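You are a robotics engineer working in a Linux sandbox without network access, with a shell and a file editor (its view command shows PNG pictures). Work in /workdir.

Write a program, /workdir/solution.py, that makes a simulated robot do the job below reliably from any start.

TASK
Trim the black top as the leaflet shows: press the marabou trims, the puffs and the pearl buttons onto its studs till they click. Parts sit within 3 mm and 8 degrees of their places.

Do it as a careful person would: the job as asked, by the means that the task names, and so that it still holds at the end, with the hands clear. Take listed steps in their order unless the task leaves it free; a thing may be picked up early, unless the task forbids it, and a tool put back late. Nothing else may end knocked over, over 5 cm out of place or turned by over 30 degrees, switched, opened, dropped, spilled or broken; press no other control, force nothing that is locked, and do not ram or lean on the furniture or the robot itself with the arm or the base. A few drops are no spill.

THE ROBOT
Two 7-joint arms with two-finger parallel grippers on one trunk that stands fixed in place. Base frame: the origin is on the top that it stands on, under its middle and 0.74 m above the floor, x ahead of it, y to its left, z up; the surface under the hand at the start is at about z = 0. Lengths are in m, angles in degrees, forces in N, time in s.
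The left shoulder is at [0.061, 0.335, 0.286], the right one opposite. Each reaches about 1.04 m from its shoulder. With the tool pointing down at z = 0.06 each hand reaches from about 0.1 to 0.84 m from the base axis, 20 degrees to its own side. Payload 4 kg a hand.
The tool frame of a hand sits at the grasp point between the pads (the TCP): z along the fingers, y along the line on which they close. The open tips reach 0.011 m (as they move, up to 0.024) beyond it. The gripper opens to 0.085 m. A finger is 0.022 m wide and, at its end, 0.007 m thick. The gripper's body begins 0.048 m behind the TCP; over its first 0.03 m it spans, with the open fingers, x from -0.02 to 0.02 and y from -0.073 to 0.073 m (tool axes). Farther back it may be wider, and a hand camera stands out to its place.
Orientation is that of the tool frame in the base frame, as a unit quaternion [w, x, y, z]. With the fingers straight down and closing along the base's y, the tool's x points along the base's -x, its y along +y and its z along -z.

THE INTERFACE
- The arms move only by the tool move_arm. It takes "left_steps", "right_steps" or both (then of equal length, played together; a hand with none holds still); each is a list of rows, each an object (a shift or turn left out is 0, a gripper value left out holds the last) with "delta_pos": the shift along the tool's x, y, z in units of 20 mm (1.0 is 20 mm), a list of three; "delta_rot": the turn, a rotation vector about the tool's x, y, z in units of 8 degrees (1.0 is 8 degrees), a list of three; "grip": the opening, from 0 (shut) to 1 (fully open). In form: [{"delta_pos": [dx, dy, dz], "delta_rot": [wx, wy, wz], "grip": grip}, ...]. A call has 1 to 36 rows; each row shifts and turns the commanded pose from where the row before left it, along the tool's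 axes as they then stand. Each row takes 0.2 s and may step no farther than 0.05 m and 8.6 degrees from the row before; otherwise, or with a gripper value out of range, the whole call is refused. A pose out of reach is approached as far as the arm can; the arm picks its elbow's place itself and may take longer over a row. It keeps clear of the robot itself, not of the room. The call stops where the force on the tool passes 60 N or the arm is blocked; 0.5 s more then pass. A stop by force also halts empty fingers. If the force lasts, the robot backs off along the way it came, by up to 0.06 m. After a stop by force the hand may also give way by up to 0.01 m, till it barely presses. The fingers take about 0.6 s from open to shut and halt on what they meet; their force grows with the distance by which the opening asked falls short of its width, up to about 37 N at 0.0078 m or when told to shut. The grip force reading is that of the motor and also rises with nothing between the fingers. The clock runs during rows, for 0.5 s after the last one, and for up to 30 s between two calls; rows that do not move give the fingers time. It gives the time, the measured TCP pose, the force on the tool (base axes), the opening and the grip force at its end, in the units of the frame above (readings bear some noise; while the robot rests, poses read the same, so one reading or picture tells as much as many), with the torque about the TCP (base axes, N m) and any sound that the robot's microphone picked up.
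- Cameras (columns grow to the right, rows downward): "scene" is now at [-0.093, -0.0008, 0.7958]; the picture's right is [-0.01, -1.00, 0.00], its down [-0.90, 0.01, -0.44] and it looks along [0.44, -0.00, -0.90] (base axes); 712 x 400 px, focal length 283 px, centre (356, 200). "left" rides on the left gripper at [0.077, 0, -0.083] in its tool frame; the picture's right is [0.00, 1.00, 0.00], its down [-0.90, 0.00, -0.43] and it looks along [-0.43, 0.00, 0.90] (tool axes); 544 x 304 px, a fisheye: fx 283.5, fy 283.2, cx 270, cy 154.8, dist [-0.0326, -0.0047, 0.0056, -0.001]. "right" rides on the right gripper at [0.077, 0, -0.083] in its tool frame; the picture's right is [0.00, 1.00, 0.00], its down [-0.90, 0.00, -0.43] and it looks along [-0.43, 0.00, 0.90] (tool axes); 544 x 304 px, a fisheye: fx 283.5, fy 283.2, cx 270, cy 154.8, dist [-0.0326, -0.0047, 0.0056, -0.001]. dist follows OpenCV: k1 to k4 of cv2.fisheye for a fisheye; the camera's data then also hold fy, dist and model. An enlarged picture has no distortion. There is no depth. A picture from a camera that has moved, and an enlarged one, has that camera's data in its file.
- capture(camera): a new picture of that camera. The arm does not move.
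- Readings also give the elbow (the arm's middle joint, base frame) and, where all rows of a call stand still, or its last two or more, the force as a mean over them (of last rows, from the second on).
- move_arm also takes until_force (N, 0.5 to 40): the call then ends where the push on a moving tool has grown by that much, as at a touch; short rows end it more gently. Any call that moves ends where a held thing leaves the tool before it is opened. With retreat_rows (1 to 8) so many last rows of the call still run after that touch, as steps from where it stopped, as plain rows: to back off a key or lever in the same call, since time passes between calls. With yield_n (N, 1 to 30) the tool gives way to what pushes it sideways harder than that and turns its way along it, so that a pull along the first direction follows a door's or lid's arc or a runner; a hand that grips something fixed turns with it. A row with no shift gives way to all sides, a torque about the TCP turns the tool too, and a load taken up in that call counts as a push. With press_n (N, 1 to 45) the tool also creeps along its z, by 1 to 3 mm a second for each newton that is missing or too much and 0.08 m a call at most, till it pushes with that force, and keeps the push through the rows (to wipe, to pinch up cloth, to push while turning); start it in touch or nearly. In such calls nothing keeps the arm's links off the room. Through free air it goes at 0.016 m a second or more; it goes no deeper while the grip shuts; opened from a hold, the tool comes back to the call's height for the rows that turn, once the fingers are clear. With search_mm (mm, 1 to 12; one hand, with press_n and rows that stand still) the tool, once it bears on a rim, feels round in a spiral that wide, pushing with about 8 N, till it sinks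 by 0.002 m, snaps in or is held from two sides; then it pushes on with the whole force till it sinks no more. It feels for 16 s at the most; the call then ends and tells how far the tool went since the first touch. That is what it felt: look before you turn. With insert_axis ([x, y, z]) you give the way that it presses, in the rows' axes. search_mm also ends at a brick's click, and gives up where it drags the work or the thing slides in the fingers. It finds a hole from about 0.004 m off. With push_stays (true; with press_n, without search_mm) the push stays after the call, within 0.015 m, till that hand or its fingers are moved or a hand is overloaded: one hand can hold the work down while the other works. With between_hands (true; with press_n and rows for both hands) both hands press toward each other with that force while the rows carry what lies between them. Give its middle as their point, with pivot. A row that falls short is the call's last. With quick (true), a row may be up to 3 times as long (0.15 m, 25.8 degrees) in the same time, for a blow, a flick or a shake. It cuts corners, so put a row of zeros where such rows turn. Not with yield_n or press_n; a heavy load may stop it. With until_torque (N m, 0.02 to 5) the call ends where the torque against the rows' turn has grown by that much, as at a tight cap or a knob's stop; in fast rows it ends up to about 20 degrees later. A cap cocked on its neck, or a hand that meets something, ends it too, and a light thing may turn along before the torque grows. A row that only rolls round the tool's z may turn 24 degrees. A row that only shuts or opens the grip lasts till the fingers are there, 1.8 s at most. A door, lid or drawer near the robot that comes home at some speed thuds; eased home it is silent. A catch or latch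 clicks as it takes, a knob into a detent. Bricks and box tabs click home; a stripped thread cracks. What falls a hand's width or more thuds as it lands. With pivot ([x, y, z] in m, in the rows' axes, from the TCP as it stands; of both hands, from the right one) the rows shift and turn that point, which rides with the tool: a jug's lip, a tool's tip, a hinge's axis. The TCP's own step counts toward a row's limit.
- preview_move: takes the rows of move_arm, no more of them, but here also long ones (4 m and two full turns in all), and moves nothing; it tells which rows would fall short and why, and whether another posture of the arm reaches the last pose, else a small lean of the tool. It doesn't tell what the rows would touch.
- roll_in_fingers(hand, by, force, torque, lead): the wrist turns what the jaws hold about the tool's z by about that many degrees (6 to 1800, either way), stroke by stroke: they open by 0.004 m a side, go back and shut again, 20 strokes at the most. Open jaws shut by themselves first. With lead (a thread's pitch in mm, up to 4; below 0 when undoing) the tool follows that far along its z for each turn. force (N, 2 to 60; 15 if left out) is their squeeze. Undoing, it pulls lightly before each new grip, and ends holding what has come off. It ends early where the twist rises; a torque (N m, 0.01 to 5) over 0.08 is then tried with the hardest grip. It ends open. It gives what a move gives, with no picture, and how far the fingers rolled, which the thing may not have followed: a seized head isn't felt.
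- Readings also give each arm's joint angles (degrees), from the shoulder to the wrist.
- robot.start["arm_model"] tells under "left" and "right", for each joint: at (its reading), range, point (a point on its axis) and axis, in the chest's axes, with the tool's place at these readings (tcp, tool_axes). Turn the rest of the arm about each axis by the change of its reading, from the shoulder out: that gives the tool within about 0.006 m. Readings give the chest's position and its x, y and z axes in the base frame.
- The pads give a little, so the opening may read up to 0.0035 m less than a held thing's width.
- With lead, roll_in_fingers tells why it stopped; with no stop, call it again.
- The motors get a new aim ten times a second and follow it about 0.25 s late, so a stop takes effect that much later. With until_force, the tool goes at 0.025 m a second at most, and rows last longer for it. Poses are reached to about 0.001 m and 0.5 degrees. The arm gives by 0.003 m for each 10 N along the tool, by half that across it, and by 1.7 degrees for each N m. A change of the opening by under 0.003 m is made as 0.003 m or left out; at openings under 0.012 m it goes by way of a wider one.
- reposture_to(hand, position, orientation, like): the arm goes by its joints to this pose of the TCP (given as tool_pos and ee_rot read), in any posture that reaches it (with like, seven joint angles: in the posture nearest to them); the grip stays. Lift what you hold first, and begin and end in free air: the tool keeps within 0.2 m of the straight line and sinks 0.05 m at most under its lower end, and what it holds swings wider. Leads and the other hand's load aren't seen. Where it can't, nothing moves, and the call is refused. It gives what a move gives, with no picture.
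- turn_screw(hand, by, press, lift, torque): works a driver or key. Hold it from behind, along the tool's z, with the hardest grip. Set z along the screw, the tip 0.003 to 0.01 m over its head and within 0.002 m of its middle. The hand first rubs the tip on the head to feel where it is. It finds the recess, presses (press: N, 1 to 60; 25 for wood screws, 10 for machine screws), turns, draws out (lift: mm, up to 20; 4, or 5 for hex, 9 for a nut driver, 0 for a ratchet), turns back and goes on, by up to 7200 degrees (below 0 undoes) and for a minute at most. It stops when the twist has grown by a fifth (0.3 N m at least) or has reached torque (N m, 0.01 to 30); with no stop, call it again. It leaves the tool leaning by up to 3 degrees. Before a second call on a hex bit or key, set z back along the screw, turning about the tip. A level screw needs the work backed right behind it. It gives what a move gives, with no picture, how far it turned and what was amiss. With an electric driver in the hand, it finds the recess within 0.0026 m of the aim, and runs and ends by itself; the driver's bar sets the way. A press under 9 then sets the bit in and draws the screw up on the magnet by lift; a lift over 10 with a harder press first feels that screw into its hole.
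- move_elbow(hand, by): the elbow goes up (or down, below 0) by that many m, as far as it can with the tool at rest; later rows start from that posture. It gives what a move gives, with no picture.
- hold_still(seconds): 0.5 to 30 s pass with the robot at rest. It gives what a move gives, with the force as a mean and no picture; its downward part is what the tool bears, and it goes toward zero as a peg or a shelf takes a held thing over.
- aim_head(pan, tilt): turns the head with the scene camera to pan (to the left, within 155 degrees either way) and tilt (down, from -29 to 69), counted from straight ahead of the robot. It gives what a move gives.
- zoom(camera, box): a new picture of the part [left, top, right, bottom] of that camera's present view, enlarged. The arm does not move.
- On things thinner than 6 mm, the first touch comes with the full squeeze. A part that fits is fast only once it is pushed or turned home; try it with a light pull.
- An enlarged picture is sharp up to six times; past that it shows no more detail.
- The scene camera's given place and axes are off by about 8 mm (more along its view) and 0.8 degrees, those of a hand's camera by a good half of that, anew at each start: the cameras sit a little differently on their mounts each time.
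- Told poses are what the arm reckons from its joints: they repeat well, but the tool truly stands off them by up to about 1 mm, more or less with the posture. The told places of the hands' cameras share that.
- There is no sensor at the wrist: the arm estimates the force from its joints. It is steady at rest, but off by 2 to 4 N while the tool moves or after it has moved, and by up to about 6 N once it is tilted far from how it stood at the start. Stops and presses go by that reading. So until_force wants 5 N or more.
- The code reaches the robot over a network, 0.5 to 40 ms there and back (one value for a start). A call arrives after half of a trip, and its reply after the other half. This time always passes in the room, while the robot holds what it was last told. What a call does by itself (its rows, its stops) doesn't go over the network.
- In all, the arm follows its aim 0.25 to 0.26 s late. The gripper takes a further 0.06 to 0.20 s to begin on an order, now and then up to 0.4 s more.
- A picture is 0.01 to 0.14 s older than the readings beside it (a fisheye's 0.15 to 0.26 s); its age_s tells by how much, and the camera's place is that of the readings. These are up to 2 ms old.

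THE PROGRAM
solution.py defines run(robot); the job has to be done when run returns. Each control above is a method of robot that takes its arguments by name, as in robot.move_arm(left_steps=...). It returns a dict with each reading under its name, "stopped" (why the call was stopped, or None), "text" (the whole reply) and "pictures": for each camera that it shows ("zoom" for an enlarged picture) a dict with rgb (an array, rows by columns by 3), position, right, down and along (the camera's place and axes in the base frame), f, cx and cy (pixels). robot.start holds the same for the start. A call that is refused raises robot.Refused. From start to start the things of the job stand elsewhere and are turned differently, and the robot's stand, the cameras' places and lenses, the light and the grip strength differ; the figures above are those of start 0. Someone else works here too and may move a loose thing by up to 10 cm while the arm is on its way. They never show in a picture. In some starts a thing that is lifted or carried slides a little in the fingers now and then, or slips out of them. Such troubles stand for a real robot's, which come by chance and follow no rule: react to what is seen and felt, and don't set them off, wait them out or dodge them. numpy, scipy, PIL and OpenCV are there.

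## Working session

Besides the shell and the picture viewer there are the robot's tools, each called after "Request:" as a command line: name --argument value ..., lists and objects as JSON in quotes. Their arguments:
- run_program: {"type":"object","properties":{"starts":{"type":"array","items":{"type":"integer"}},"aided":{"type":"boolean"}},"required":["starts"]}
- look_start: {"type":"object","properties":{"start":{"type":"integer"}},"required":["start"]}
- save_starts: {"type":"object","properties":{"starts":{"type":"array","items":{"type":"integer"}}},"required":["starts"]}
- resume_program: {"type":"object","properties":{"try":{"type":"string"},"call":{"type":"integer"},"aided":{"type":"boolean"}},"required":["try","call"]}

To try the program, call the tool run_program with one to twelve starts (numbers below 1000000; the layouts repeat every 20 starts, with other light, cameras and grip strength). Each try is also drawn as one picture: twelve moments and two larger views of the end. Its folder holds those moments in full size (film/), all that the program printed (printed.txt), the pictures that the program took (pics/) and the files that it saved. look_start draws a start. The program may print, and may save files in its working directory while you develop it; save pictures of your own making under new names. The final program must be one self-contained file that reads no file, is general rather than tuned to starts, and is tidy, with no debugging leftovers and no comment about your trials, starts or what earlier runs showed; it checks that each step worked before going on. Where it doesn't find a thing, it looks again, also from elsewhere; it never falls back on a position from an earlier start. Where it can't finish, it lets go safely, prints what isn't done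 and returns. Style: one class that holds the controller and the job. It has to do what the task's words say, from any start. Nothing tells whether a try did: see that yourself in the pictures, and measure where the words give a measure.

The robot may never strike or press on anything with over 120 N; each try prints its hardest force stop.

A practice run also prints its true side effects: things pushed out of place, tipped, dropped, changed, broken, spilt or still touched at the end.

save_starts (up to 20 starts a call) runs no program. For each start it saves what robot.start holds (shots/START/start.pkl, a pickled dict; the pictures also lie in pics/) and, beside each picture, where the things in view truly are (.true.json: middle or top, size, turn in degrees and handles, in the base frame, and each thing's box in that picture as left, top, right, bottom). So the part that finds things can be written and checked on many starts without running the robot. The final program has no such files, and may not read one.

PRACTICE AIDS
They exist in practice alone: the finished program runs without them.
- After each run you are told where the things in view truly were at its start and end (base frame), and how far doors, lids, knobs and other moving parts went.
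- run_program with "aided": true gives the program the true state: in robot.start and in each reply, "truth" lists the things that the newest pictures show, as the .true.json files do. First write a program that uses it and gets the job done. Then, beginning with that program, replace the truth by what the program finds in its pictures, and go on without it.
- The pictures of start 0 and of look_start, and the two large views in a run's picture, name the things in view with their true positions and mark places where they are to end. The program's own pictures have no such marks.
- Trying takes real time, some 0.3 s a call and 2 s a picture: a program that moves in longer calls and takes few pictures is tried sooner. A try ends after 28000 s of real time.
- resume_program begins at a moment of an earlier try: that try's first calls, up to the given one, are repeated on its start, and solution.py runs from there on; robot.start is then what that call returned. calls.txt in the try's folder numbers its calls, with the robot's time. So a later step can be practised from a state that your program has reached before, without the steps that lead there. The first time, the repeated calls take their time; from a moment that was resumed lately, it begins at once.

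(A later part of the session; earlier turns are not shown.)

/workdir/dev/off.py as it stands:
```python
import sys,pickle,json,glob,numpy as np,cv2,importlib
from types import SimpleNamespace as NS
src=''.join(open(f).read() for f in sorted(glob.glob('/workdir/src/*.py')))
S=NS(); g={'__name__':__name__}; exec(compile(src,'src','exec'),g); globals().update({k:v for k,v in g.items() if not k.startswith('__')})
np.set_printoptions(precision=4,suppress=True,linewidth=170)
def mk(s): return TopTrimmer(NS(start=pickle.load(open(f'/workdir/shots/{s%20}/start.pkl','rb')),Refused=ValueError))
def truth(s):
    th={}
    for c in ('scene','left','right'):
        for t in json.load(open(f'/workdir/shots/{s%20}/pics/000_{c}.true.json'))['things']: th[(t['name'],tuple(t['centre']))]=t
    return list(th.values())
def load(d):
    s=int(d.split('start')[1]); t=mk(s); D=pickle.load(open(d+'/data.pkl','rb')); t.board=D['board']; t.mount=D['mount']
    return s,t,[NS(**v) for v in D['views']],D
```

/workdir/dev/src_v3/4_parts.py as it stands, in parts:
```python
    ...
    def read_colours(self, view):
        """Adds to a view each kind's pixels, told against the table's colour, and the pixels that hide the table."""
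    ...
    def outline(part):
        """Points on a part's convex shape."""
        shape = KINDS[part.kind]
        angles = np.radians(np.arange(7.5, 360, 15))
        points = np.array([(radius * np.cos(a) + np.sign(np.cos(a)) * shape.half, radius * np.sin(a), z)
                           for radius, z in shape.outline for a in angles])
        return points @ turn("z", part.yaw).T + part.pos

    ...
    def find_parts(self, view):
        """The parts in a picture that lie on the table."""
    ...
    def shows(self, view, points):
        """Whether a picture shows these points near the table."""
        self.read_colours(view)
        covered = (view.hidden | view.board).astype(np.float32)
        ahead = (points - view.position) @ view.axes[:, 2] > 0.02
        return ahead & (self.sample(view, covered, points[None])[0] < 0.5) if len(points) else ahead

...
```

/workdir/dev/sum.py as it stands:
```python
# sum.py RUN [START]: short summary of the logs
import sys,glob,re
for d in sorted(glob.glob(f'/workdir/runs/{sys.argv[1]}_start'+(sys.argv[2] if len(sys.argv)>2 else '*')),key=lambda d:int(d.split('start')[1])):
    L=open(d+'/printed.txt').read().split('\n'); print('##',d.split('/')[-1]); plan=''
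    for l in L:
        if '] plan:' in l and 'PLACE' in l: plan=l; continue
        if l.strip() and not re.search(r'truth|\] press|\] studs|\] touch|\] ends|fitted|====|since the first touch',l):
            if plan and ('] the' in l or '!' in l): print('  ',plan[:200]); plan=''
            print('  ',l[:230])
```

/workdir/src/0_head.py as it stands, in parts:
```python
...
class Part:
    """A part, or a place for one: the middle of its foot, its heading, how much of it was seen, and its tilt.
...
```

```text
truly, at the start (base frame, m): marabou trim middle [0.617, 0.364, 0.01], turned 152.0 degrees; marabou trim middle [0.398, 0.377, 0.01], turned 91.0 degrees; marabou trim middle [0.478, 0.313, 0.01], turned 130.0 degrees; marabou trim middle [0.635, -0.312, 0.01], turned 115.0 degrees; marabou trim middle [0.388, -0.385, 0.01], turned 96.0 degrees; marabou trim middle [0.467, -0.372, 0.01], turned 131.0 degrees; marabou puff middle [0.516, 0.495, 0.014], turned -91.0 degrees; marabou puff middle [0.138, 0.179, 0.014], turned 126.0 degrees; pearl button middle [0.189, -0.282, 0.007], turned 159.0 degrees; pearl button middle [0.417, -0.239, 0.007], turned 128.0 degrees; pearl button middle [0.507, -0.29, 0.007], turned -97.0 degrees; trimming leaflet middle [0.641, -0.007, 0.133], turned -88.0 degrees
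truly, at the end (base frame, m): marabou trim middle [0.44, -0.117, 0.032], turned 90.0 degrees; marabou trim middle [0.44, 0.117, 0.032], turned 90.0 degrees; marabou trim middle [0.44, 0.0, 0.032], turned 90.0 degrees; marabou trim middle [0.257, 0.117, 0.032], turned -90.0 degrees; marabou trim middle [0.257, -0.117, 0.032], turned -90.0 degrees; marabou trim middle [0.257, 0.0, 0.032], turned -90.0 degrees; marabou puff middle [0.505, -0.095, 0.037], turned -90.0 degrees; marabou puff middle [0.505, 0.095, 0.037], turned 126.0 degrees; pearl button middle [0.347, 0.0, 0.029], turned 128.0 degrees; pearl button middle [0.39, 0.0, 0.029], turned -98.0 degrees
4 -1.2]
All parts have clicked onto their studs.
===============================================================================================================================================================================================================================================================================================================================================================================================================================================================================================================================================================================================================================================================================================================================================================================================================================================================================================================================================================================================================================================================================================================================================================================================================================================================================================================================================================================================================================================================================================================================================================================================================================================================================================================================================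===================================================================================================================================================================================================================================================================================================================================================================================================================================================================================================================================================================================================================================================================================================================================================================================================

start 37: the program ran to its end; ended at 582 s after 394 calls; force stops 0; side effects: none; picture: runs/029_start37/film.png
truly, at the start (base frame, m): marabou trim middle [0.425, 0.407, 0.01], turned -70.0 degrees; marabou trim middle [0.204, 0.32, 0.01], turned -118.0 degrees; marabou trim middle [0.3, 0.282, 0.01], turned -75.0 degrees; marabou trim middle [0.427, -0.46, 0.01], turned -172.0 degrees; marabou trim middle [0.218, -0.379, 0.01], turned 36.0 degrees; marabou trim middle [0.475, -0.349, 0.01], turned 118.0 degrees; marabou puff middle [0.562, 0.302, 0.014], turned -65.0 degrees; marabou puff middle [0.118, 0.133, 0.014], turned -41.0 degrees; pearl button middle [0.535, -0.456, 0.007], turned 20.0 degrees; pearl button middle [0.322, -0.388, 0.007], turned -3.0 degrees; pearl button middle [0.397, -0.326, 0.007], turned 1.0 degrees; trimming leaflet middle [0.59, -0.062, 0.133], turned -91.0 degrees
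truly, at the end (base frame, m): marabou trim middle [0.39, -0.167, 0.032], turned -90.0 degrees; marabou trim middle [0.39, 0.067, 0.032], turned -90.0 degrees; marabou trim middle [0.39, -0.05, 0.032], turned -90.0 degrees; marabou trim middle [0.207, 0.067, 0.032], turned 90.0 degrees; marabou trim middle [0.207, -0.167, 0.032], turned 90.0 degrees; marabou trim middle [0.207, -0.05, 0.032], turned 90.0 degrees; marabou puff middle [0.455, -0.145, 0.037], turned -64.0 degrees; marabou puff middle [0.455, 0.045, 0.037], turned -40.0 degrees; pearl button middle [0.34, -0.05, 0.029], turned 20.0 degrees; pearl button middle [0.297, -0.05, 0.029], turned -3.0 degrees; pearl button middle [0.254, -0.05, 0.029], turned 1.0 degrees
4 -1.7]
All parts have clicked onto their studs.
==========================================================================================================================================================================================================================================================================================================================================================================================================================================================================================================================================================================================================================================================================================================================================================================================================================================================================================================================================================================================================================================================================================================================================================================================================================================================================================================================================================================================================================================================================================================================================================================================================================================================================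========================================================================================================================================================================================================================================================================================================================================================================================================================================================================================================================================================================================================================================================================================================================================================================================================================================================================

start 38: the program ran to its end; ended at 704 s after 427 calls; force stops 0; side effects: none; picture: runs/029_start38/film.png
truly, at the start (base frame, m): marabou trim middle [0.318, 0.417, 0.01], turned -155.0 degrees; marabou trim middle [0.339, 0.537, 0.01], turned -85.0 degrees; marabou trim middle [0.443, 0.439, 0.01], turned -111.0 degrees; marabou trim middle [0.257, -0.227, 0.01], turned -86.0 degrees; marabou trim middle [0.286, -0.404, 0.01], turned 34.0 degrees; marabou trim middle [0.335, -0.248, 0.01], turned -100.0 degrees; marabou puff middle [0.53, 0.359, 0.014], turned -65.0 degrees; marabou puff middle [0.153, 0.517, 0.014], turned -56.0 degrees; pearl button middle [0.396, -0.139, 0.007], turned -125.0 degrees; pearl button middle [0.404, -0.273, 0.007], turned 17.0 degrees; pearl button middle [0.456, -0.216, 0.007], turned -73.0 degrees; trimming leaflet middle [0.594, 0.1, 0.133], turned -90.0 degrees
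truly, at the end (base frame, m): marabou trim middle [0.39, 0.217, 0.032], turned -90.0 degrees; marabou trim middle [0.39, -0.017, 0.032], turned -90.0 degrees; marabou trim middle [0.39, 0.1, 0.032], turned -91.0 degrees; marabou trim middle [0.207, 0.1, 0.032], turned -90.0 degrees; marabou trim middle [0.207, -0.017, 0.032], turned 90.0 degrees; marabou trim middle [0.207, 0.217, 0.032], turned -90.0 degrees; marabou puff middle [0.455, 0.005, 0.037], turned -104.0 degrees; marabou puff middle [0.455, 0.195, 0.037], turned -58.0 degrees; pearl button middle [0.254, 0.1, 0.029], turned -126.0 degrees; pearl button middle [0.297, 0.1, 0.029], turned 17.0 degrees; pearl button middle [0.34, 0.1, 0.029], turned -73.0 degrees
4 -1.3]
All parts have clicked onto their studs.
==============================================================================================================================================================================================================================================================================================================================================================================================================================================================================================================================================================================================================================================================================================================================================================================================================================================================================================================================================================================================================================================================================================================================================================================================================================================================================================================================================================================================================================================================================================================================================================================================================================================================================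====================================================================================================================================================================================================================================================================================================================================================================================================================================================================================================================================================================================================================================================================================================================================================================================================================================================================

start 39: the program ran to its end; ended at 582 s after 376 calls; force stops 0; side effects: none; picture: runs/029_start39/film.png
truly, at the start (base frame, m): marabou trim middle [0.322, 0.316, 0.01], turned -96.0 degrees; marabou trim middle [0.426, 0.495, 0.01], turned 152.0 degrees; marabou trim middle [0.195, 0.392, 0.01], turned 21.0 degrees; marabou trim middle [0.177, -0.311, 0.01], turned -137.0 degrees; marabou trim middle [0.313, -0.457, 0.01], turned 18.0 degrees; marabou trim middle [0.537, -0.41, 0.01], turned 96.0 degrees; marabou puff middle [0.403, 0.294, 0.014], turned -62.0 degrees; marabou puff middle [0.462, 0.412, 0.014], turned -27.0 degrees; pearl button middle [0.445, -0.283, 0.007], turned 86.0 degrees; pearl button middle [0.339, -0.286, 0.007], turned -1.0 degrees; pearl button middle [0.435, -0.373, 0.007], turned -120.0 degrees; trimming leaflet middle [0.643, 0.009, 0.133], turned -88.0 degrees
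truly, at the end (base frame, m): marabou trim middle [0.44, 0.0, 0.032], turned -90.0 degrees; marabou trim middle [0.44, -0.117, 0.032], turned 90.0 degrees; marabou trim middle [0.44, 0.117, 0.032], turned 90.0 degrees; marabou trim middle [0.257, -0.117, 0.032], turned 90.0 degrees; marabou trim middle [0.257, 0.0, 0.032], turned -89.0 degrees; marabou trim middle [0.257, 0.117, 0.032], turned 90.0 degrees; marabou puff middle [0.505, 0.095, 0.037], turned -61.0 degrees; marabou puff middle [0.505, -0.095, 0.037], turned -28.0 degrees; pearl button middle [0.304, 0.0, 0.029], turned 86.0 degrees; pearl button middle [0.347, 0.0, 0.029], turned 0.0 degrees; pearl button middle [0.39, 0.0, 0.029], turned -120.0 degrees
1 -1.2]
All parts have clicked onto their studs.
===================================================================================================================================================================================================================================================================================================================================================================================================================================================================================================================================================================================================================================================================================================================================================================================================================================================================================================================================================================================================================================================================================================================================================================================================================================================================================================================================================================================================================================================================================================================================================================================================================================================================================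===============================================================================================================================================================================================================================================================================================================================================================================================================================================================================================================================================================================================================================================================================================================================================================================================================================================================
```

```bash
cd /workdir
python3 dev/sum.py 029 | grep -vE "grip None|seat .* True" | cut -c1-200 | uniq -c | head -150
```

```text
      1 ## 029_start20
      1    [ 154.5 s] plan: #29 button [ 0.6373 -0.3916  0.    ] yaw 0 tilt 0.0 -> [ 0.4779 -0.5396  0.    ] spot right [-10.   0.] along 0.007 keep 0.02
      1    [ 247.5 s] grip the fingers aren't round gap 0.0376 force 0.0
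      1    [ 234.3 s] plan: #38 white trim [0.4878 0.1836 0.    ] yaw 68 tilt 0.0 -> [ 0.3899 -0.217   0.0237] PLACE left [0. 0.] along 0.000 keep 0.02
      1    [ 250.4 s] the fingers aren't round the white trim
      1    [ 355.1 s] plan: #58 white trim [0.0713 0.1417 0.    ] yaw 159 tilt 0.0 -> [0.3144 0.2196 0.    ] spot right [0. 0.] along 0.025 keep 0.02
      1    All parts have clicked onto their studs.
      1 ## 029_start21
      1    [ 257.1 s] stray #46 white trim score 0.03 None
      1    [ 257.1 s] search #46 white trim
      1    [ 325.8 s] stray #58 white trim score 0.04 None
      1    [ 325.8 s] search #58 white trim
      1    [ 360.7 s] plan: #61 white trim [0.6572 0.4802 0.    ] yaw 1 tilt 0.0 -> [0.4872 0.5198 0.    ] spot left [ 0. 26.] along 0.000 keep 0.008
      1    All parts have clicked onto their studs.
      1 ## 029_start25
      1    [ 166.2 s] stray #32 button score 0.07 None
      1    [ 166.2 s] search #32 button
      1    [ 263.1 s] no loose button can be found
      1    [ 269.1 s] stray #45 button score 0.08 None
      1    [ 269.1 s] search #45 button
      1    [ 365.2 s] no loose button can be found
      1    [ 371.4 s] stray #58 button score 0.08 None
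      1    [ 371.4 s] search #58 button
      1    [ 468.2 s] no loose button can be found
      1    [ 474.3 s] stray #71 button score 0.09 None
      1    [ 474.3 s] search #71 button
      1    [ 571.7 s] no loose button can be found
      1    [ 577.9 s] stray #84 button score 0.08 None
      1    [ 577.9 s] search #84 button
      1    [ 675.3 s] no loose button can be found
      1    [ 681.4 s] stray #97 button score 0.08 None
      1    [ 681.4 s] search #97 button
      1    [ 778.9 s] no loose button can be found
      1    [ 785.7 s] stray #110 button score 0.08 None
      1    [ 785.7 s] search #110 button
      1    [ 881.6 s] no loose button can be found
      1    [ 887.8 s] stray #123 button score 0.09 None
      1    [ 887.8 s] search #123 button
      1    [ 984.9 s] no loose button can be found
      1    [ 991.1 s] stray #136 button score 0.08 None
      1    [ 991.1 s] search #136 button
      1    [1088.3 s] no loose button can be found
      1    [1091.7 s] stray #149 button score 0.08 None
      1    [1091.7 s] search #149 button
      1    [1189.1 s] no loose button can be found
      1    [1192.5 s] stray #162 button score 0.08 None
      1    [1192.5 s] search #162 button
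      1    [1289.8 s] no loose button can be found
      1    [1393.2 s] plan: #190 white trim [0.3592 0.1526 0.    ] yaw 13 tilt 0.0 -> [0.3548 0.2206 0.    ] spot left [-35.   0.] along 0.049 keep 0.02
      1    [1354.5 s] plan: #182 white trim [0.4054 0.3313 0.    ] yaw 178 tilt 0.0 -> [ 0.3894 -0.0993  0.0237] PLACE left [0. 0.] along 0.000 keep 0.02
      1    [1402.0 s] there is no room for the fingers beside the white trim
      1    [1404.8 s] plan: #194 white trim [0.3593 0.1525 0.    ] yaw 13 tilt 0.0 -> [0.4348 0.2209 0.    ] spot left [25.  0.] along 0.038 keep 0.02
      1    [1556.4 s] plan: #218 black trim [ 0.1737 -0.4046  0.    ] yaw 117 tilt 0.0 -> [ 0.317  -0.4195  0.    ] spot right [-17.   0.] along 0.045 keep 0.02
      1    Not done: button.
      1 ## 029_start27
      1    [ 465.0 s] stray #77 black trim score 0.07 None
      1    [ 465.0 s] search #77 black trim
      1    [ 486.2 s] plan: #79 black trim [ 0.1901 -0.4235  0.    ] yaw 125 tilt 0.0 -> [ 0.307  -0.4398  0.    ] spot right [-17.   0.] along 0.028 keep 0.02
      1    All parts have clicked onto their studs.
      1 ## 029_start28
      1    [ 285.6 s] grip the fingers aren't round gap 0.0384 force 0.0
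      1    [ 271.9 s] plan: #51 white trim [0.2876 0.2643 0.    ] yaw 100 tilt 0.0 -> [0.4394 0.0664 0.0237] PLACE right [0. 0.] along 0.000 keep 0.02
      1    [ 288.6 s] the fingers aren't round the white trim
      1    All parts have clicked onto their studs.
      1 ## 029_start30
      1    [ 260.4 s] grip the fingers aren't round gap 0.0376 force 0.0
      1    [ 244.7 s] plan: #43 white trim [0.4526 0.4811 0.    ] yaw 73 tilt 0.0 -> [0.4405 0.     0.0237] PLACE left [0. 0.] along 0.000 keep 0.02
      1    [ 263.3 s] the fingers aren't round the white trim
      1    [ 445.4 s] plan: #81 black trim [ 0.5914 -0.2675  0.    ] yaw 149 tilt 0.0 -> [ 0.5271 -0.32    0.    ] spot right [ 0. 14.] along 0.025 keep 0.02
      1    All parts have clicked onto their studs.
      1 ## 029_start33
      1    [ 127.4 s] grip the fingers aren't round gap 0.0363 force 0.0
      1    [ 116.1 s] plan: #22 button [ 0.4053 -0.2395  0.    ] yaw 0 tilt 0.0 -> [0.2972 0.0503 0.0237] PLACE right [0. 0.] along 0.000 keep 0.02
      1    [ 130.2 s] the fingers aren't round the button
      1    [ 171.8 s] plan: #35 button [ 0.3432 -0.1988  0.    ] yaw 0 tilt 0.0 -> [0.2541 0.0503 0.0237] PLACE right [0. 0.] along 0.000 keep 0.02
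      1          ! move_arm 195.7 ['stopped in row 2 (right hand): the held thing left the tool; the commanded pose is now the measured one']
      1    [ 282.4 s] plan: #57 white trim [0.1915 0.3653 0.    ] yaw 9 tilt 0.0 -> [0.3571 0.3702 0.    ] spot left [-17.   0.] along 0.045 keep 0.02
      1    [ 429.2 s] plan: #83 black trim [ 0.105  -0.2525  0.    ] yaw 179 tilt 0.0 -> [ 0.3565 -0.3098  0.    ] spot left [-17.   0.] along 0.045 keep 0.02
      1    All parts have clicked onto their studs.
      1 ## 029_start34
      1    [ 165.6 s] plan: #29 button [ 0.1522 -0.2958  0.    ] yaw 0 tilt 0.0 -> [ 0.3544 -0.3501  0.    ] spot left [-17.   0.] along 0.003 keep 0.02
      1    [ 334.7 s] plan: #53 white trim [0.2441 0.4723 0.    ] yaw 105 tilt 0.0 -> [0.3156 0.4899 0.    ] spot left [ 0. 32.] along 0.000 keep 0.005
      1    [ 496.3 s] plan: #79 black trim [ 0.3985 -0.1852  0.    ] yaw 176 tilt 0.0 -> [ 0.3946 -0.2302  0.    ] spot right [0. 0.] along 0.025 keep 0.02
      1    [ 597.8 s] plan: #96 puff [0.1725 0.3394 0.    ] yaw 0 tilt 0.0 -> [0.3554 0.3299 0.    ] spot right [-10.   0.] along 0.007 keep 0.02
      1    All parts have clicked onto their studs.
      1 ## 029_start35
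      1    [ 142.3 s] grip the fingers aren't round gap 0.0364 force 0.2
      1    [ 131.3 s] plan: #22 button [ 0.4172 -0.2384  0.    ] yaw 0 tilt 0.0 -> [0.3476 0.0002 0.0237] PLACE right [0. 0.] along 0.000 keep 0.02
      1    [ 145.2 s] the fingers aren't round the button
      1    All parts have clicked onto their studs.
      1 ## 029_start37
      1    [ 275.7 s] plan: #50 white trim [0.2032 0.3206 0.    ] yaw 62 tilt 0.0 -> [0.3555 0.3106 0.    ] spot left [-25.   0.] along 0.046 keep 0.02
      1    [ 287.4 s] grip the fingers aren't round gap 0.0381 force 0.1
      1    [ 230.1 s] plan: #43 white trim [0.3002 0.2826 0.    ] yaw 106 tilt 0.0 -> [ 0.3895 -0.0494  0.0237] PLACE right [0. 0.] along 0.000 keep 0.02
      1    [ 290.2 s] the fingers aren't round the white trim
      1    [ 293.9 s] plan: #56 white trim [0.2033 0.3206 0.    ] yaw 62 tilt 0.0 -> [0.3555 0.3106 0.    ] spot left [25.  0.] along -0.046 keep 0.02
      1    All parts have clicked onto their studs.
      1 ## 029_start38
      1    [ 473.1 s] plan: #81 puff [0.5308 0.3599 0.    ] yaw 0 tilt 0.0 -> [0.4551 0.0063 0.0237] PLACE left [0. 0.] along 0.000 keep 0.02
      1          ! move_arm 490.4 ['stopped in row 8 (left hand): the held thing left the tool; the commanded pose is now the measured one']
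      1    [ 492.4 s] the puff has slipped out of the fingers
      1    [ 499.8 s] stray #90 puff score 0.00 None
      1    [ 528.7 s] the puff lies upright
      1    [ 580.4 s] stray #103 puff score 0.03 None
      1    [ 580.4 s] search #103 puff
      1    [ 602.5 s] plan: #105 puff [0.1533 0.5195 0.    ] yaw 0 tilt None -> [0.2765 0.5012 0.    ] spot left [10.  0.] along -0.002 keep 0.02
      1    [ 528.7 s] plan: #93 puff [0.5249 0.4029 0.    ] yaw 0 tilt 0 -> [0.4551 0.0063 0.0237] PLACE left [0. 0.] along 0.000 keep 0.02
      1    [ 661.8 s] the puff lies upright
      1    All parts have clicked onto their studs.
      1 ## 029_start39
      1    [ 273.6 s] plan: #51 white trim [0.196  0.3924 0.    ] yaw 22 tilt 0.0 -> [0.2857 0.4799 0.    ] spot left [-17.   0.] along 0.028 keep 0.02
      1    All parts have clicked onto their studs.
```

```bash
cd /workdir/dev; cat vw.py; python3 - <<'E'
import pickle,numpy as np
d=pickle.load(open('/workdir/runs/029_start25/data.pkl','rb'))
for i,v in enumerate(d['views'][:46]):
    b=[x for x in v['truth'] or [] if 'button' in x['name'] and x['centre'][1]<-0.49]
    print(i,v['camera'],v['t'],v['position'].round(2),b and b[0].get('box'), len([p for p in v['parts'] if p['kind']=='button']))
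E
```

```text
# vw.py cols size run:index ... : contact sheet of logged views with masks
from off import *
def ld(d):
    d=glob.glob('/workdir/runs/'+d.replace('s','_start'))[0]; s,t,V,D=load(d); t.room=NS(**D['room']); t.guess=None
    return t,V
if __name__=='__main__':
    cols,size=int(sys.argv[1]),int(sys.argv[2]); ims=[]; C={}
    for a in sys.argv[3:]:
        d,idx=a.split(':')
        if d not in C:
            C[d]=ld(d)
        t,V=C[d]
        for i in idx.split(','):
            m=i.endswith('m'); v=V[int(i.rstrip('m'))]; im=v.rgb[...,::-1].copy()
            if m:
                for u in V[1:7]: t.read_colours(u)
                t.read_colours(v); h=v.hidden|v.board; im[h]=im[h]*0.6+[60,0,0]
                for k,c in zip(v.masks,[(0,255,255),(255,255,0),(0,0,255),(255,0,255)]): im[v.masks[k]&~v.hidden]=im[v.masks[k]&~v.hidden]*.5+np.array(c)*.5
                print(d,i,[(p.kind,p.pos[:2].round(4).tolist(),round(p.yaw),round(p.whole,2)) for p in t.find_parts(v)])
            k=size/max(im.shape[:2]); im=cv2.resize(im,None,fx=k,fy=k,interpolation=cv2.INTER_AREA); o=np.zeros((size,size,3),'u1'); o[:im.shape[0],:im.shape[1]]=im[:size,:size]
            cv2.putText(o,f'{d}:{i}',(3,12),0,.4,(0,0,255)); ims.append(o)
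    ims+=[ims[0]*0]*(-len(ims)%cols)
    cv2.imwrite('/workdir/v/a.png',np.vstack([np.hstack(ims[i:i+cols]) for i in range(0,len(ims),cols)]))
0 scene 0.0 [-0.09 -0.02  0.8 ] None 0
1 left 23.8 [ 0.26 -0.06  0.27] None 0
2 left 31.3 [ 0.37 -0.17  0.27] None 0
3 left 38.9 [ 0.38 -0.09  0.27] None 0
4 right 53.0 [ 0.34 -0.12  0.27] None 0
5 right 60.6 [ 0.37 -0.05  0.27] None 0
6 right 68.2 [ 0.25 -0.12  0.27] None 0
7 scene 75.9 [-0.09 -0.01  0.8 ] None 0
8 scene 75.9 [-0.09 -0.01  0.8 ] None 0
9 scene 75.9 [-0.09 -0.01  0.8 ] None 0
10 scene 75.9 [-0.09 -0.01  0.8 ] None 0
11 scene 75.9 [-0.09 -0.01  0.8 ] None 0
12 scene 77.5 [-0.09 -0.01  0.8 ] None 0
13 scene 77.5 [-0.09 -0.01  0.8 ] None 0
14 scene 77.5 [-0.09 -0.01  0.8 ] None 0
15 right 85.3 [ 0.6  -0.41  0.18] None 2
16 right 90.0 [ 0.6  -0.41  0.11] None 2
17 right 92.2 [ 0.6  -0.41  0.11] None 1
18 right 99.6 [ 0.41 -0.06  0.15] None 1
19 scene 120.9 [-0.09 -0.01  0.8 ] None 1
20 scene 120.9 [-0.09 -0.01  0.8 ] None 1
21 scene 120.9 [-0.09 -0.01  0.8 ] None 1
22 right 130.3 [ 0.5  -0.28  0.18] None 1
23 right 134.9 [ 0.5  -0.28  0.11] None 1
24 right 136.9 [ 0.5  -0.28  0.11] None 0
25 right 143.4 [ 0.32 -0.03  0.16] None 0
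26 scene 163.4 [-0.09 -0.01  0.8 ] None 0
27 scene 163.4 [-0.09 -0.01  0.8 ] None 0
28 scene 163.4 [-0.09 -0.01  0.8 ] None 0
29 scene 166.2 [-0.09 -0.01  0.8 ] None 0
30 scene 166.2 [-0.09 -0.01  0.8 ] None 0
31 scene 166.2 [-0.09 -0.01  0.8 ] None 0
32 right 175.4 [ 0.1  -0.01  0.32] None 0
33 right 188.3 [ 0.13 -0.43  0.32] None 0
34 left 206.0 [0.22 0.39 0.3 ] None 0
35 left 230.6 [-0.05  0.23  0.32] None 0
36 right 250.6 [ 0.62 -0.34  0.32] None 0
37 left 256.7 [0.62 0.44 0.32] None 0
38 right 263.1 [-0.07 -0.62  0.32] None 0
39 scene 267.2 [-0.09 -0.01  0.8 ] None 0
40 scene 267.2 [-0.09 -0.01  0.8 ] None 0
41 scene 267.2 [-0.09 -0.01  0.8 ] None 0
42 scene 269.1 [-0.09 -0.01  0.8 ] None 0
43 scene 269.1 [-0.09 -0.01  0.8 ] None 0
44 scene 269.1 [-0.09 -0.01  0.8 ] None 0
45 right 278.2 [ 0.1  -0.01  0.32] None 0
```

```bash
cd /workdir/dev; cat off.py; python3 vw.py 3 540 029s25:30,30m,33m,38m,15m,22m; python3 - <<'E'
import pickle,numpy as np
d=pickle.load(open('/workdir/runs/029_start25/data.pkl','rb'))
for i,v in enumerate(d['views'][:46]):
    b=[x for x in v['truth'] or [] if 'button' in x['name'] and x['centre'][1]<-0.49]
    if b: print(i,b)
E
```

```text
import sys,pickle,json,glob,numpy as np,cv2,importlib
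from types import SimpleNamespace as NS
src=''.join(open(f).read() for f in sorted(glob.glob('/workdir/src/*.py')))
S=NS(); g={'__name__':__name__}; exec(compile(src,'src','exec'),g); globals().update({k:v for k,v in g.items() if not k.startswith('__')})
np.set_printoptions(precision=4,suppress=True,linewidth=170)
def mk(s): return TopTrimmer(NS(start=pickle.load(open(f'/workdir/shots/{s%20}/start.pkl','rb')),Refused=ValueError))
def truth(s):
    th={}
    for c in ('scene','left','right'):
        for t in json.load(open(f'/workdir/shots/{s%20}/pics/000_{c}.true.json'))['things']: th[(t['name'],tuple(t['centre']))]=t
    return list(th.values())
def load(d):
    s=int(d.split('start')[1]); t=mk(s); D=pickle.load(open(d+'/data.pkl','rb')); t.board=D['board']; t.mount=D['mount']
    return s,t,[NS(**v) for v in D['views']],D
029s25 30m [('black trim', [0.5371, -0.5307], 149, np.float64(1.0)), ('black trim', [0.3663, -0.4041], 157, np.float64(1.0))]
029s25 33m [('black trim', [0.1737, -0.4047], 117, np.float64(1.0))]
029s25 38m []
029s25 15m [('button', [0.535, -0.4445], 0, np.float64(1.0)), ('button', [0.4799, -0.3587], 0, np.float64(1.0))]
029s25 22m [('button', [0.4797, -0.3585], 0, np.float64(1.0))]
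0 [{'name': 'pearl button', 'centre': [0.244, -0.502, 0.007], 'size': [0.02, 0.02, 0.013], 'yaw': 168.0, 'tilt': 0, 'foot_top_z': [0.0, 0.013]}]
1 [{'name': 'pearl button', 'centre': [0.244, -0.502, 0.007], 'size': [0.02, 0.02, 0.013], 'yaw': 168.0, 'tilt': 0, 'foot_top_z': [0.0, 0.013]}]
2 [{'name': 'pearl button', 'centre': [0.244, -0.502, 0.007], 'size': [0.02, 0.02, 0.013], 'yaw': 168.0, 'tilt': 0, 'foot_top_z': [0.0, 0.013]}]
3 [{'name': 'pearl button', 'centre': [0.244, -0.502, 0.007], 'size': [0.02, 0.02, 0.013], 'yaw': 168.0, 'tilt': 0, 'foot_top_z': [0.0, 0.013]}]
4 [{'name': 'pearl button', 'centre': [0.244, -0.502, 0.007], 'size': [0.02, 0.02, 0.013], 'yaw': 168.0, 'tilt': 0, 'foot_top_z': [0.0, 0.013]}]
5 [{'name': 'pearl button', 'centre': [0.244, -0.502, 0.007], 'size': [0.02, 0.02, 0.013], 'yaw': 168.0, 'tilt': 0, 'foot_top_z': [0.0, 0.013]}]
6 [{'name': 'pearl button', 'centre': [0.244, -0.502, 0.007], 'size': [0.02, 0.02, 0.013], 'yaw': 168.0, 'tilt': 0, 'foot_top_z': [0.0, 0.013]}]
7 [{'name': 'pearl button', 'centre': [0.244, -0.502, 0.007], 'size': [0.02, 0.02, 0.013], 'yaw': 168.0, 'tilt': 0, 'foot_top_z': [0.0, 0.013]}]
8 [{'name': 'pearl button', 'centre': [0.244, -0.502, 0.007], 'size': [0.02, 0.02, 0.013], 'yaw': 168.0, 'tilt': 0, 'foot_top_z': [0.0, 0.013]}]
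9 [{'name': 'pearl button', 'centre': [0.244, -0.502, 0.007], 'size': [0.02, 0.02, 0.013], 'yaw': 168.0, 'tilt': 0, 'foot_top_z': [0.0, 0.013]}]
10 [{'name': 'pearl button', 'centre': [0.244, -0.502, 0.007], 'size': [0.02, 0.02, 0.013], 'yaw': 168.0, 'tilt': 0, 'foot_top_z': [0.0, 0.013]}]
11 [{'name': 'pearl button', 'centre': [0.244, -0.502, 0.007], 'size': [0.02, 0.02, 0.013], 'yaw': 168.0, 'tilt': 0, 'foot_top_z': [0.0, 0.013]}]
12 [{'name': 'pearl button', 'centre': [0.244, -0.502, 0.007], 'size': [0.02, 0.02, 0.013], 'yaw': 168.0, 'tilt': 0, 'foot_top_z': [0.0, 0.013]}]
13 [{'name': 'pearl button', 'centre': [0.244, -0.502, 0.007], 'size': [0.02, 0.02, 0.013], 'yaw': 168.0, 'tilt': 0, 'foot_top_z': [0.0, 0.013]}]
14 [{'name': 'pearl button', 'centre': [0.244, -0.502, 0.007], 'size': [0.02, 0.02, 0.013], 'yaw': 168.0, 'tilt': 0, 'foot_top_z': [0.0, 0.013]}]
15 [{'name': 'pearl button', 'centre': [0.244, -0.502, 0.007], 'size': [0.02, 0.02, 0.013], 'yaw': 168.0, 'tilt': 0, 'foot_top_z': [0.0, 0.013]}]
16 [{'name': 'pearl button', 'centre': [0.244, -0.502, 0.007], 'size': [0.02, 0.02, 0.013], 'yaw': 168.0, 'tilt': 0, 'foot_top_z': [0.0, 0.013]}]
17 [{'name': 'pearl button', 'centre': [0.244, -0.502, 0.007], 'size': [0.02, 0.02, 0.013], 'yaw': 168.0, 'tilt': 0, 'foot_top_z': [0.0, 0.013]}]
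18 [{'name': 'pearl button', 'centre': [0.244, -0.502, 0.007], 'size': [0.02, 0.02, 0.013], 'yaw': 168.0, 'tilt': 0, 'foot_top_z': [0.0, 0.013]}]
19 [{'name': 'pearl button', 'centre': [0.244, -0.502, 0.007], 'size': [0.02, 0.02, 0.013], 'yaw': 168.0, 'tilt': 0, 'foot_top_z': [0.0, 0.013]}]
20 [{'name': 'pearl button', 'centre': [0.244, -0.502, 0.007], 'size': [0.02, 0.02, 0.013], 'yaw': 168.0, 'tilt': 0, 'foot_top_z': [0.0, 0.013]}]
21 [{'name': 'pearl button', 'centre': [0.244, -0.502, 0.007], 'size': [0.02, 0.02, 0.013], 'yaw': 168.0, 'tilt': 0, 'foot_top_z': [0.0, 0.013]}]
22 [{'name': 'pearl button', 'centre': [0.244, -0.502, 0.007], 'size': [0.02, 0.02, 0.013], 'yaw': 168.0, 'tilt': 0, 'foot_top_z': [0.0, 0.013]}]
23 [{'name': 'pearl button', 'centre': [0.244, -0.502, 0.007], 'size': [0.02, 0.02, 0.013], 'yaw': 168.0, 'tilt': 0, 'foot_top_z': [0.0, 0.013]}]
24 [{'name': 'pearl button', 'centre': [0.244, -0.502, 0.007], 'size': [0.02, 0.02, 0.013], 'yaw': 168.0, 'tilt': 0, 'foot_top_z': [0.0, 0.013]}]
25 [{'name': 'pearl button', 'centre': [0.244, -0.502, 0.007], 'size': [0.02, 0.02, 0.013], 'yaw': 168.0, 'tilt': 0, 'foot_top_z': [0.0, 0.013]}]
26 [{'name': 'pearl button', 'centre': [0.244, -0.502, 0.007], 'size': [0.02, 0.02, 0.013], 'yaw': 168.0, 'tilt': 0, 'foot_top_z': [0.0, 0.013]}]
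27 [{'name': 'pearl button', 'centre': [0.244, -0.502, 0.007], 'size': [0.02, 0.02, 0.013], 'yaw': 168.0, 'tilt': 0, 'foot_top_z': [0.0, 0.013]}]
28 [{'name': 'pearl button', 'centre': [0.244, -0.502, 0.007], 'size': [0.02, 0.02, 0.013], 'yaw': 168.0, 'tilt': 0, 'foot_top_z': [0.0, 0.013]}]
29 [{'name': 'pearl button', 'centre': [0.244, -0.502, 0.007], 'size': [0.02, 0.02, 0.013], 'yaw': 168.0, 'tilt': 0, 'foot_top_z': [0.0, 0.013]}]
30 [{'name': 'pearl button', 'centre': [0.244, -0.502, 0.007], 'size': [0.02, 0.02, 0.013], 'yaw': 168.0, 'tilt': 0, 'foot_top_z': [0.0, 0.013]}]
31 [{'name': 'pearl button', 'centre': [0.244, -0.502, 0.007], 'size': [0.02, 0.02, 0.013], 'yaw': 168.0, 'tilt': 0, 'foot_top_z': [0.0, 0.013]}]
32 [{'name': 'pearl button', 'centre': [0.244, -0.502, 0.007], 'size': [0.02, 0.02, 0.013], 'yaw': 168.0, 'tilt': 0, 'foot_top_z': [0.0, 0.013]}]
33 [{'name': 'pearl button', 'centre': [0.244, -0.502, 0.007], 'size': [0.02, 0.02, 0.013], 'yaw': 168.0, 'tilt': 0, 'foot_top_z': [0.0, 0.013]}]
34 [{'name': 'pearl button', 'centre': [0.244, -0.502, 0.007], 'size': [0.02, 0.02, 0.013], 'yaw': 168.0, 'tilt': 0, 'foot_top_z': [0.0, 0.013]}]
35 [{'name': 'pearl button', 'centre': [0.244, -0.502, 0.007], 'size': [0.02, 0.02, 0.013], 'yaw': 168.0, 'tilt': 0, 'foot_top_z': [0.0, 0.013]}]
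36 [{'name': 'pearl button', 'centre': [0.244, -0.502, 0.007], 'size': [0.02, 0.02, 0.013], 'yaw': 168.0, 'tilt': 0, 'foot_top_z': [0.0, 0.013]}]
37 [{'name': 'pearl button', 'centre': [0.244, -0.502, 0.007], 'size': [0.02, 0.02, 0.013], 'yaw': 168.0, 'tilt': 0, 'foot_top_z': [0.0, 0.013]}]
38 [{'name': 'pearl button', 'centre': [0.244, -0.502, 0.007], 'size': [0.02, 0.02, 0.013], 'yaw': 168.0, 'tilt': 0, 'foot_top_z': [0.0, 0.013]}]
39 [{'name': 'pearl button', 'centre': [0.244, -0.502, 0.007], 'size': [0.02, 0.02, 0.013], 'yaw': 168.0, 'tilt': 0, 'foot_top_z': [0.0, 0.013]}]
40 [{'name': 'pearl button', 'centre': [0.244, -0.502, 0.007], 'size': [0.02, 0.02, 0.013], 'yaw': 168.0, 'tilt': 0, 'foot_top_z': [0.0, 0.013]}]
41 [{'name': 'pearl button', 'centre': [0.244, -0.502, 0.007], 'size': [0.02, 0.02, 0.013], 'yaw': 168.0, 'tilt': 0, 'foot_top_z': [0.0, 0.013]}]
42 [{'name': 'pearl button', 'centre': [0.244, -0.502, 0.007], 'size': [0.02, 0.02, 0.013], 'yaw': 168.0, 'tilt': 0, 'foot_top_z': [0.0, 0.013]}]
43 [{'name': 'pearl button', 'centre': [0.244, -0.502, 0.007], 'size': [0.02, 0.02, 0.013], 'yaw': 168.0, 'tilt': 0, 'foot_top_z': [0.0, 0.013]}]
44 [{'name': 'pearl button', 'centre': [0.244, -0.502, 0.007], 'size': [0.02, 0.02, 0.013], 'yaw': 168.0, 'tilt': 0, 'foot_top_z': [0.0, 0.013]}]
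45 [{'name': 'pearl button', 'centre': [0.244, -0.502, 0.007], 'size': [0.02, 0.02, 0.013], 'yaw': 168.0, 'tilt': 0, 'foot_top_z': [0.0, 0.013]}]
```

View /workdir/v/a.png

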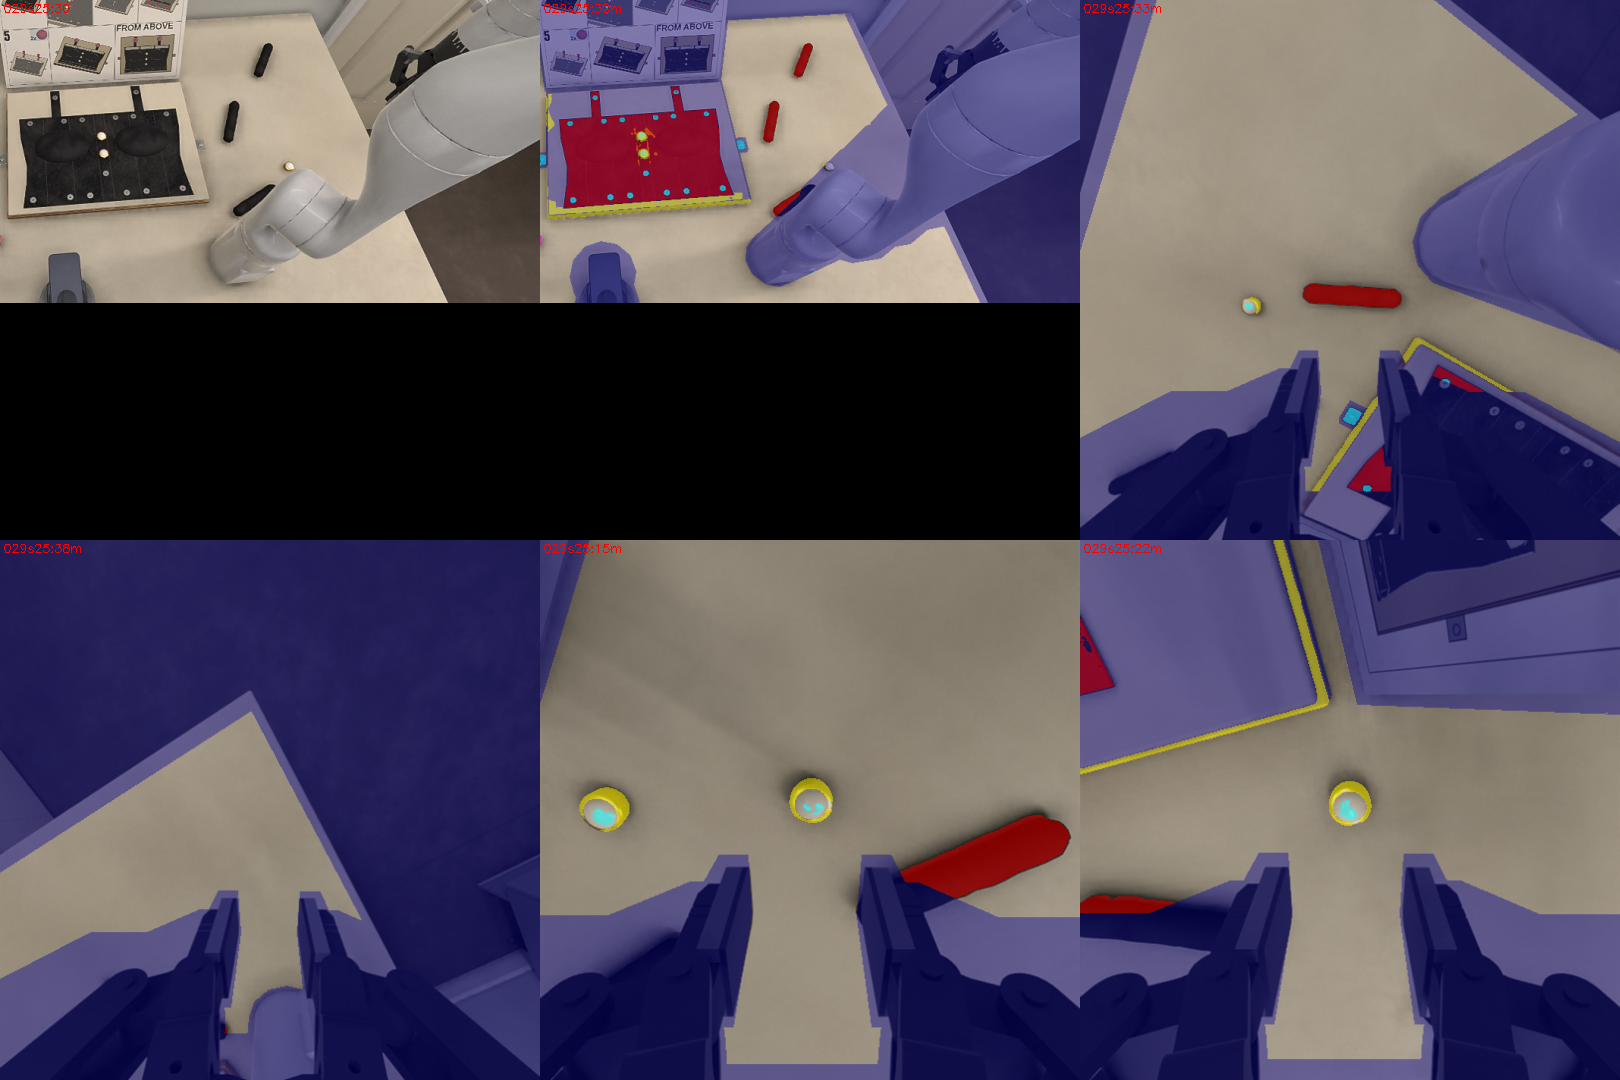

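```bash
cd /workdir/dev; cat > t21.py <<'E'
# detection rate over logged views: t21.py RUNGLOB
from off import *
from collections import Counter
from multiprocessing import Pool
def kinds(x,first):
    n=x['name']
    if 'button' in n: return 'button'
    if 'puff' in n: return 'puff'
    if 'trim' in n and 'leaflet' not in n: return 'trim'
def one(d):
    s,t,V,D=load(d); t.room=NS(**D['room']); out=[]; false=[]
    for u in V[1:7]: t.read_colours(u)
    scene=0
    for i,v in enumerate(V):
        if i<1 or 7<=i<12 or not v.truth: continue
        if v.camera=='scene':
            scene+=1
            if scene>9: continue
        if i>130: break
        found=t.find_parts(v)
        T=[x for x in v.truth if kinds(x,0)]
        for x in T:
            k=kinds(x,0)
            if x['foot_top_z'][0]>0.002 or x['tilt']>3: continue
            p=Part({'trim':'white trim'}.get(k,k),np.r_[x['centre'][:2],0],x['yaw'])
            if t.shows(v,t.outline(p)).mean()<0.98: continue
            e=[np.linalg.norm(f.pos-p.pos) for f in found if k in f.kind]
            ray=p.pos-v.position; dist=np.linalg.norm(ray); obl=np.degrees(np.arccos(-ray[2]/dist))
            out.append((d[-11:],i,k,'scene' if v.camera=='scene' else 'hand',dist,obl,min(e+[1]),x['centre']))
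        for f in found:
            if not any(kinds(x,0) in f.kind and np.linalg.norm(np.array(x['centre'][:2])-f.pos[:2])<0.02 for x in T): false.append((d[-11:],i,v.camera,f.kind,f.pos.round(3)))
        del v.masks
    return out,false
if __name__=='__main__':
    ds=sum([sorted(glob.glob(f'/workdir/runs/{a}')) for a in sys.argv[1:]],[])
    with Pool(2) as P: R=P.map(one,ds,1)
    out=sum([r[0] for r in R],[]); false=sum([r[1] for r in R],[])
    pickle.dump((out,false),open('/tmp/t21.pkl','wb'))
    for k in ('button','trim','puff'):
        for cam,lo,hi in (('scene',0,9),('hand',0,.15),('hand',.15,.25),('hand',.25,.35),('hand',.35,.45),('hand',.45,2)):
            e=np.array([o[6] for o in out if o[2]==k and o[3]==cam and lo<o[4]<=hi])
            if len(e): print(k,cam,lo,hi,'n',len(e),'missed',(e>.015).sum(),'err50/95/max',(np.percentile(e[e<=.015],[50,95,100])*1000).round(1) if (e<=.015).any() else None)
    print('false',len(false),false[:12])
E
time python3 t21.py '029_*' '025_*'
```

```text
button scene 0 9 n 171 missed 0 err50/95/max [1.8 2.9 4.1]
button hand 0 0.15 n 70 missed 0 err50/95/max [1.  2.  2.6]
button hand 0.15 0.25 n 93 missed 0 err50/95/max [1.1 2.  3.1]
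button hand 0.25 0.35 n 14 missed 9 err50/95/max [1.1 2.1 2.2]
button hand 0.35 0.45 n 29 missed 14 err50/95/max [3.1 5.5 7.2]
button hand 0.45 2 n 10 missed 1 err50/95/max [4.3 6.7 7.2]
trim scene 0 9 n 345 missed 0 err50/95/max [1.3 3.1 3.6]
trim hand 0 0.15 n 212 missed 5 err50/95/max [1.4 2.5 4.3]
trim hand 0.15 0.25 n 169 missed 1 err50/95/max [1.2 3.3 6.3]
trim hand 0.25 0.35 n 14 missed 0 err50/95/max [0.8 2.8 3. ]
trim hand 0.35 0.45 n 34 missed 0 err50/95/max [5.3 5.8 6.3]
trim hand 0.45 2 n 7 missed 0 err50/95/max [3.8 5.4 5.6]
puff scene 0 9 n 144 missed 0 err50/95/max [1.2 2.1 2.8]
puff hand 0 0.15 n 42 missed 0 err50/95/max [1.3 2.4 2.8]
puff hand 0.15 0.25 n 74 missed 1 err50/95/max [1.4 2.6 3.2]
puff hand 0.25 0.35 n 14 missed 0 err50/95/max [1.3 2.  2.5]
puff hand 0.35 0.45 n 18 missed 0 err50/95/max [1.9 3.7 3.9]
puff hand 0.45 2 n 5 missed 0 err50/95/max [2.2 3.5 3.7]
false 10 [('029_start25', 61, 'left', 'black trim', array([ 0.064, -0.067,  0.   ])), ('029_start25', 74, 'left', 'black trim', array([ 0.064, -0.064,  0.   ])), ('029_start25', 102, 'left', 'white trim', array([0.356, 0.131, 0.   ])), ('029_start25', 113, 'left', 'black trim', array([ 0.063, -0.065,  0.   ])), ('029_start27', 54, 'left', 'puff', array([0.332, 0.301, 0.   ])), ('029_start27', 54, 'left', 'puff', array([0.352, 0.387, 0.   ])), ('029_start34', 3, 'left', 'black trim', array([ 0.405, -0.161,  0.   ])), ('029_start37', 5, 'right', 'white trim', array([0.322, 0.284, 0.   ])), ('/025_start9', 2, 'left', 'white trim', array([0.157, 0.398, 0.   ])), ('/025_start9', 55, 'left', 'white trim', array([ 0.159, -0.113,  0.   ]))]
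real	1m20.316s
user	2m30.415s
sys	0m4.798s
```

```bash
cd /workdir/dev; python3 - <<'E'
import pickle
out,false=pickle.load(open('/tmp/t21.pkl','rb'))
for o in out:
    if o[6]>.015: print(o[0],o[1],o[2],round(o[4],2),round(o[5]),o[7])
E
python3 vw.py 4 400 029s25:61m,102m 029s27:54m 029s34:3m 029s37:5m 025s9:2m,55m 029s25:113
```

```text
029_start20 3 button 0.44 52 [0.492, -0.41, 0.007]
029_start21 61 puff 0.17 5 [0.572, 0.545, 0.014]
029_start25 3 button 0.4 46 [0.479, -0.359, 0.007]
029_start25 6 button 0.43 51 [0.479, -0.359, 0.007]
029_start25 33 button 0.34 22 [0.244, -0.502, 0.007]
029_start25 46 button 0.34 22 [0.244, -0.502, 0.007]
029_start25 59 button 0.34 23 [0.244, -0.502, 0.007]
029_start25 72 button 0.34 22 [0.244, -0.502, 0.007]
029_start25 85 button 0.34 23 [0.244, -0.502, 0.007]
029_start25 98 button 0.34 22 [0.244, -0.502, 0.007]
029_start25 111 button 0.34 22 [0.244, -0.502, 0.007]
029_start25 124 button 0.34 22 [0.244, -0.502, 0.007]
029_start27 6 button 0.4 47 [0.303, -0.308, 0.007]
029_start33 2 button 0.33 35 [0.344, -0.2, 0.007]
029_start33 6 button 0.36 41 [0.344, -0.2, 0.007]
029_start33 84 trim 0.17 59 [0.105, -0.253, 0.01]
029_start34 3 button 0.45 53 [0.541, -0.256, 0.007]
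029_start35 5 button 0.45 53 [0.507, -0.29, 0.007]
029_start37 3 button 0.39 46 [0.397, -0.326, 0.007]
029_start37 38 trim 0.13 35 [0.426, 0.407, 0.01]
029_start39 3 button 0.41 48 [0.339, -0.286, 0.007]
029_start39 6 button 0.38 44 [0.339, -0.286, 0.007]
029_start39 38 trim 0.13 35 [0.425, 0.495, 0.01]
025_start11 5 button 0.44 52 [0.511, -0.279, 0.007]
025_start16 3 button 0.4 46 [0.474, -0.247, 0.007]
025_start16 5 button 0.43 50 [0.474, -0.247, 0.007]
025_start16 38 trim 0.14 36 [0.541, 0.423, 0.01]
025_start16 45 trim 0.14 36 [0.373, 0.337, 0.01]
/025_start2 3 button 0.42 49 [0.458, -0.222, 0.007]
/025_start2 38 trim 0.13 35 [0.497, 0.447, 0.01]
/025_start4 2 button 0.38 44 [0.166, -0.099, 0.007]
029s25 61m [('black trim', [0.0644, -0.0668], 185, np.float64(0.53)), ('puff', [0.1314, 0.1383], 0, np.float64(0.61))]
029s25 102m [('white trim', [0.4017, 0.3271], 177, np.float64(1.0)), ('white trim', [0.4228, 0.2587], 27, np.float64(1.0)), ('white trim', [0.3562, 0.1308], 29, np.float64(0.47))]
029s27 54m [('puff', [0.3319, 0.3008], 0, 0.75), ('puff', [0.3523, 0.3872], 0, 0.75), ('puff', [0.3427, 0.3548], 0, 0.75)]
029s34 3m [('black trim', [0.4047, -0.161], 146, np.float64(0.42))]
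029s37 5m [('white trim', [0.3217, 0.2837], 72, np.float64(0.42)), ('black trim', [0.475, -0.3481], 118, np.float64(0.53)), ('puff', [0.1146, 0.132], 0, np.float64(0.67))]
025s9 2m [('white trim', [0.1609, 0.1826], 58, np.float64(1.0)), ('white trim', [0.157, 0.3983], 103, np.float64(0.44))]
025s9 55m [('white trim', [0.1756, 0.386], 86, np.float64(1.0)), ('white trim', [0.1594, -0.1133], 94, np.float64(0.56))]
```

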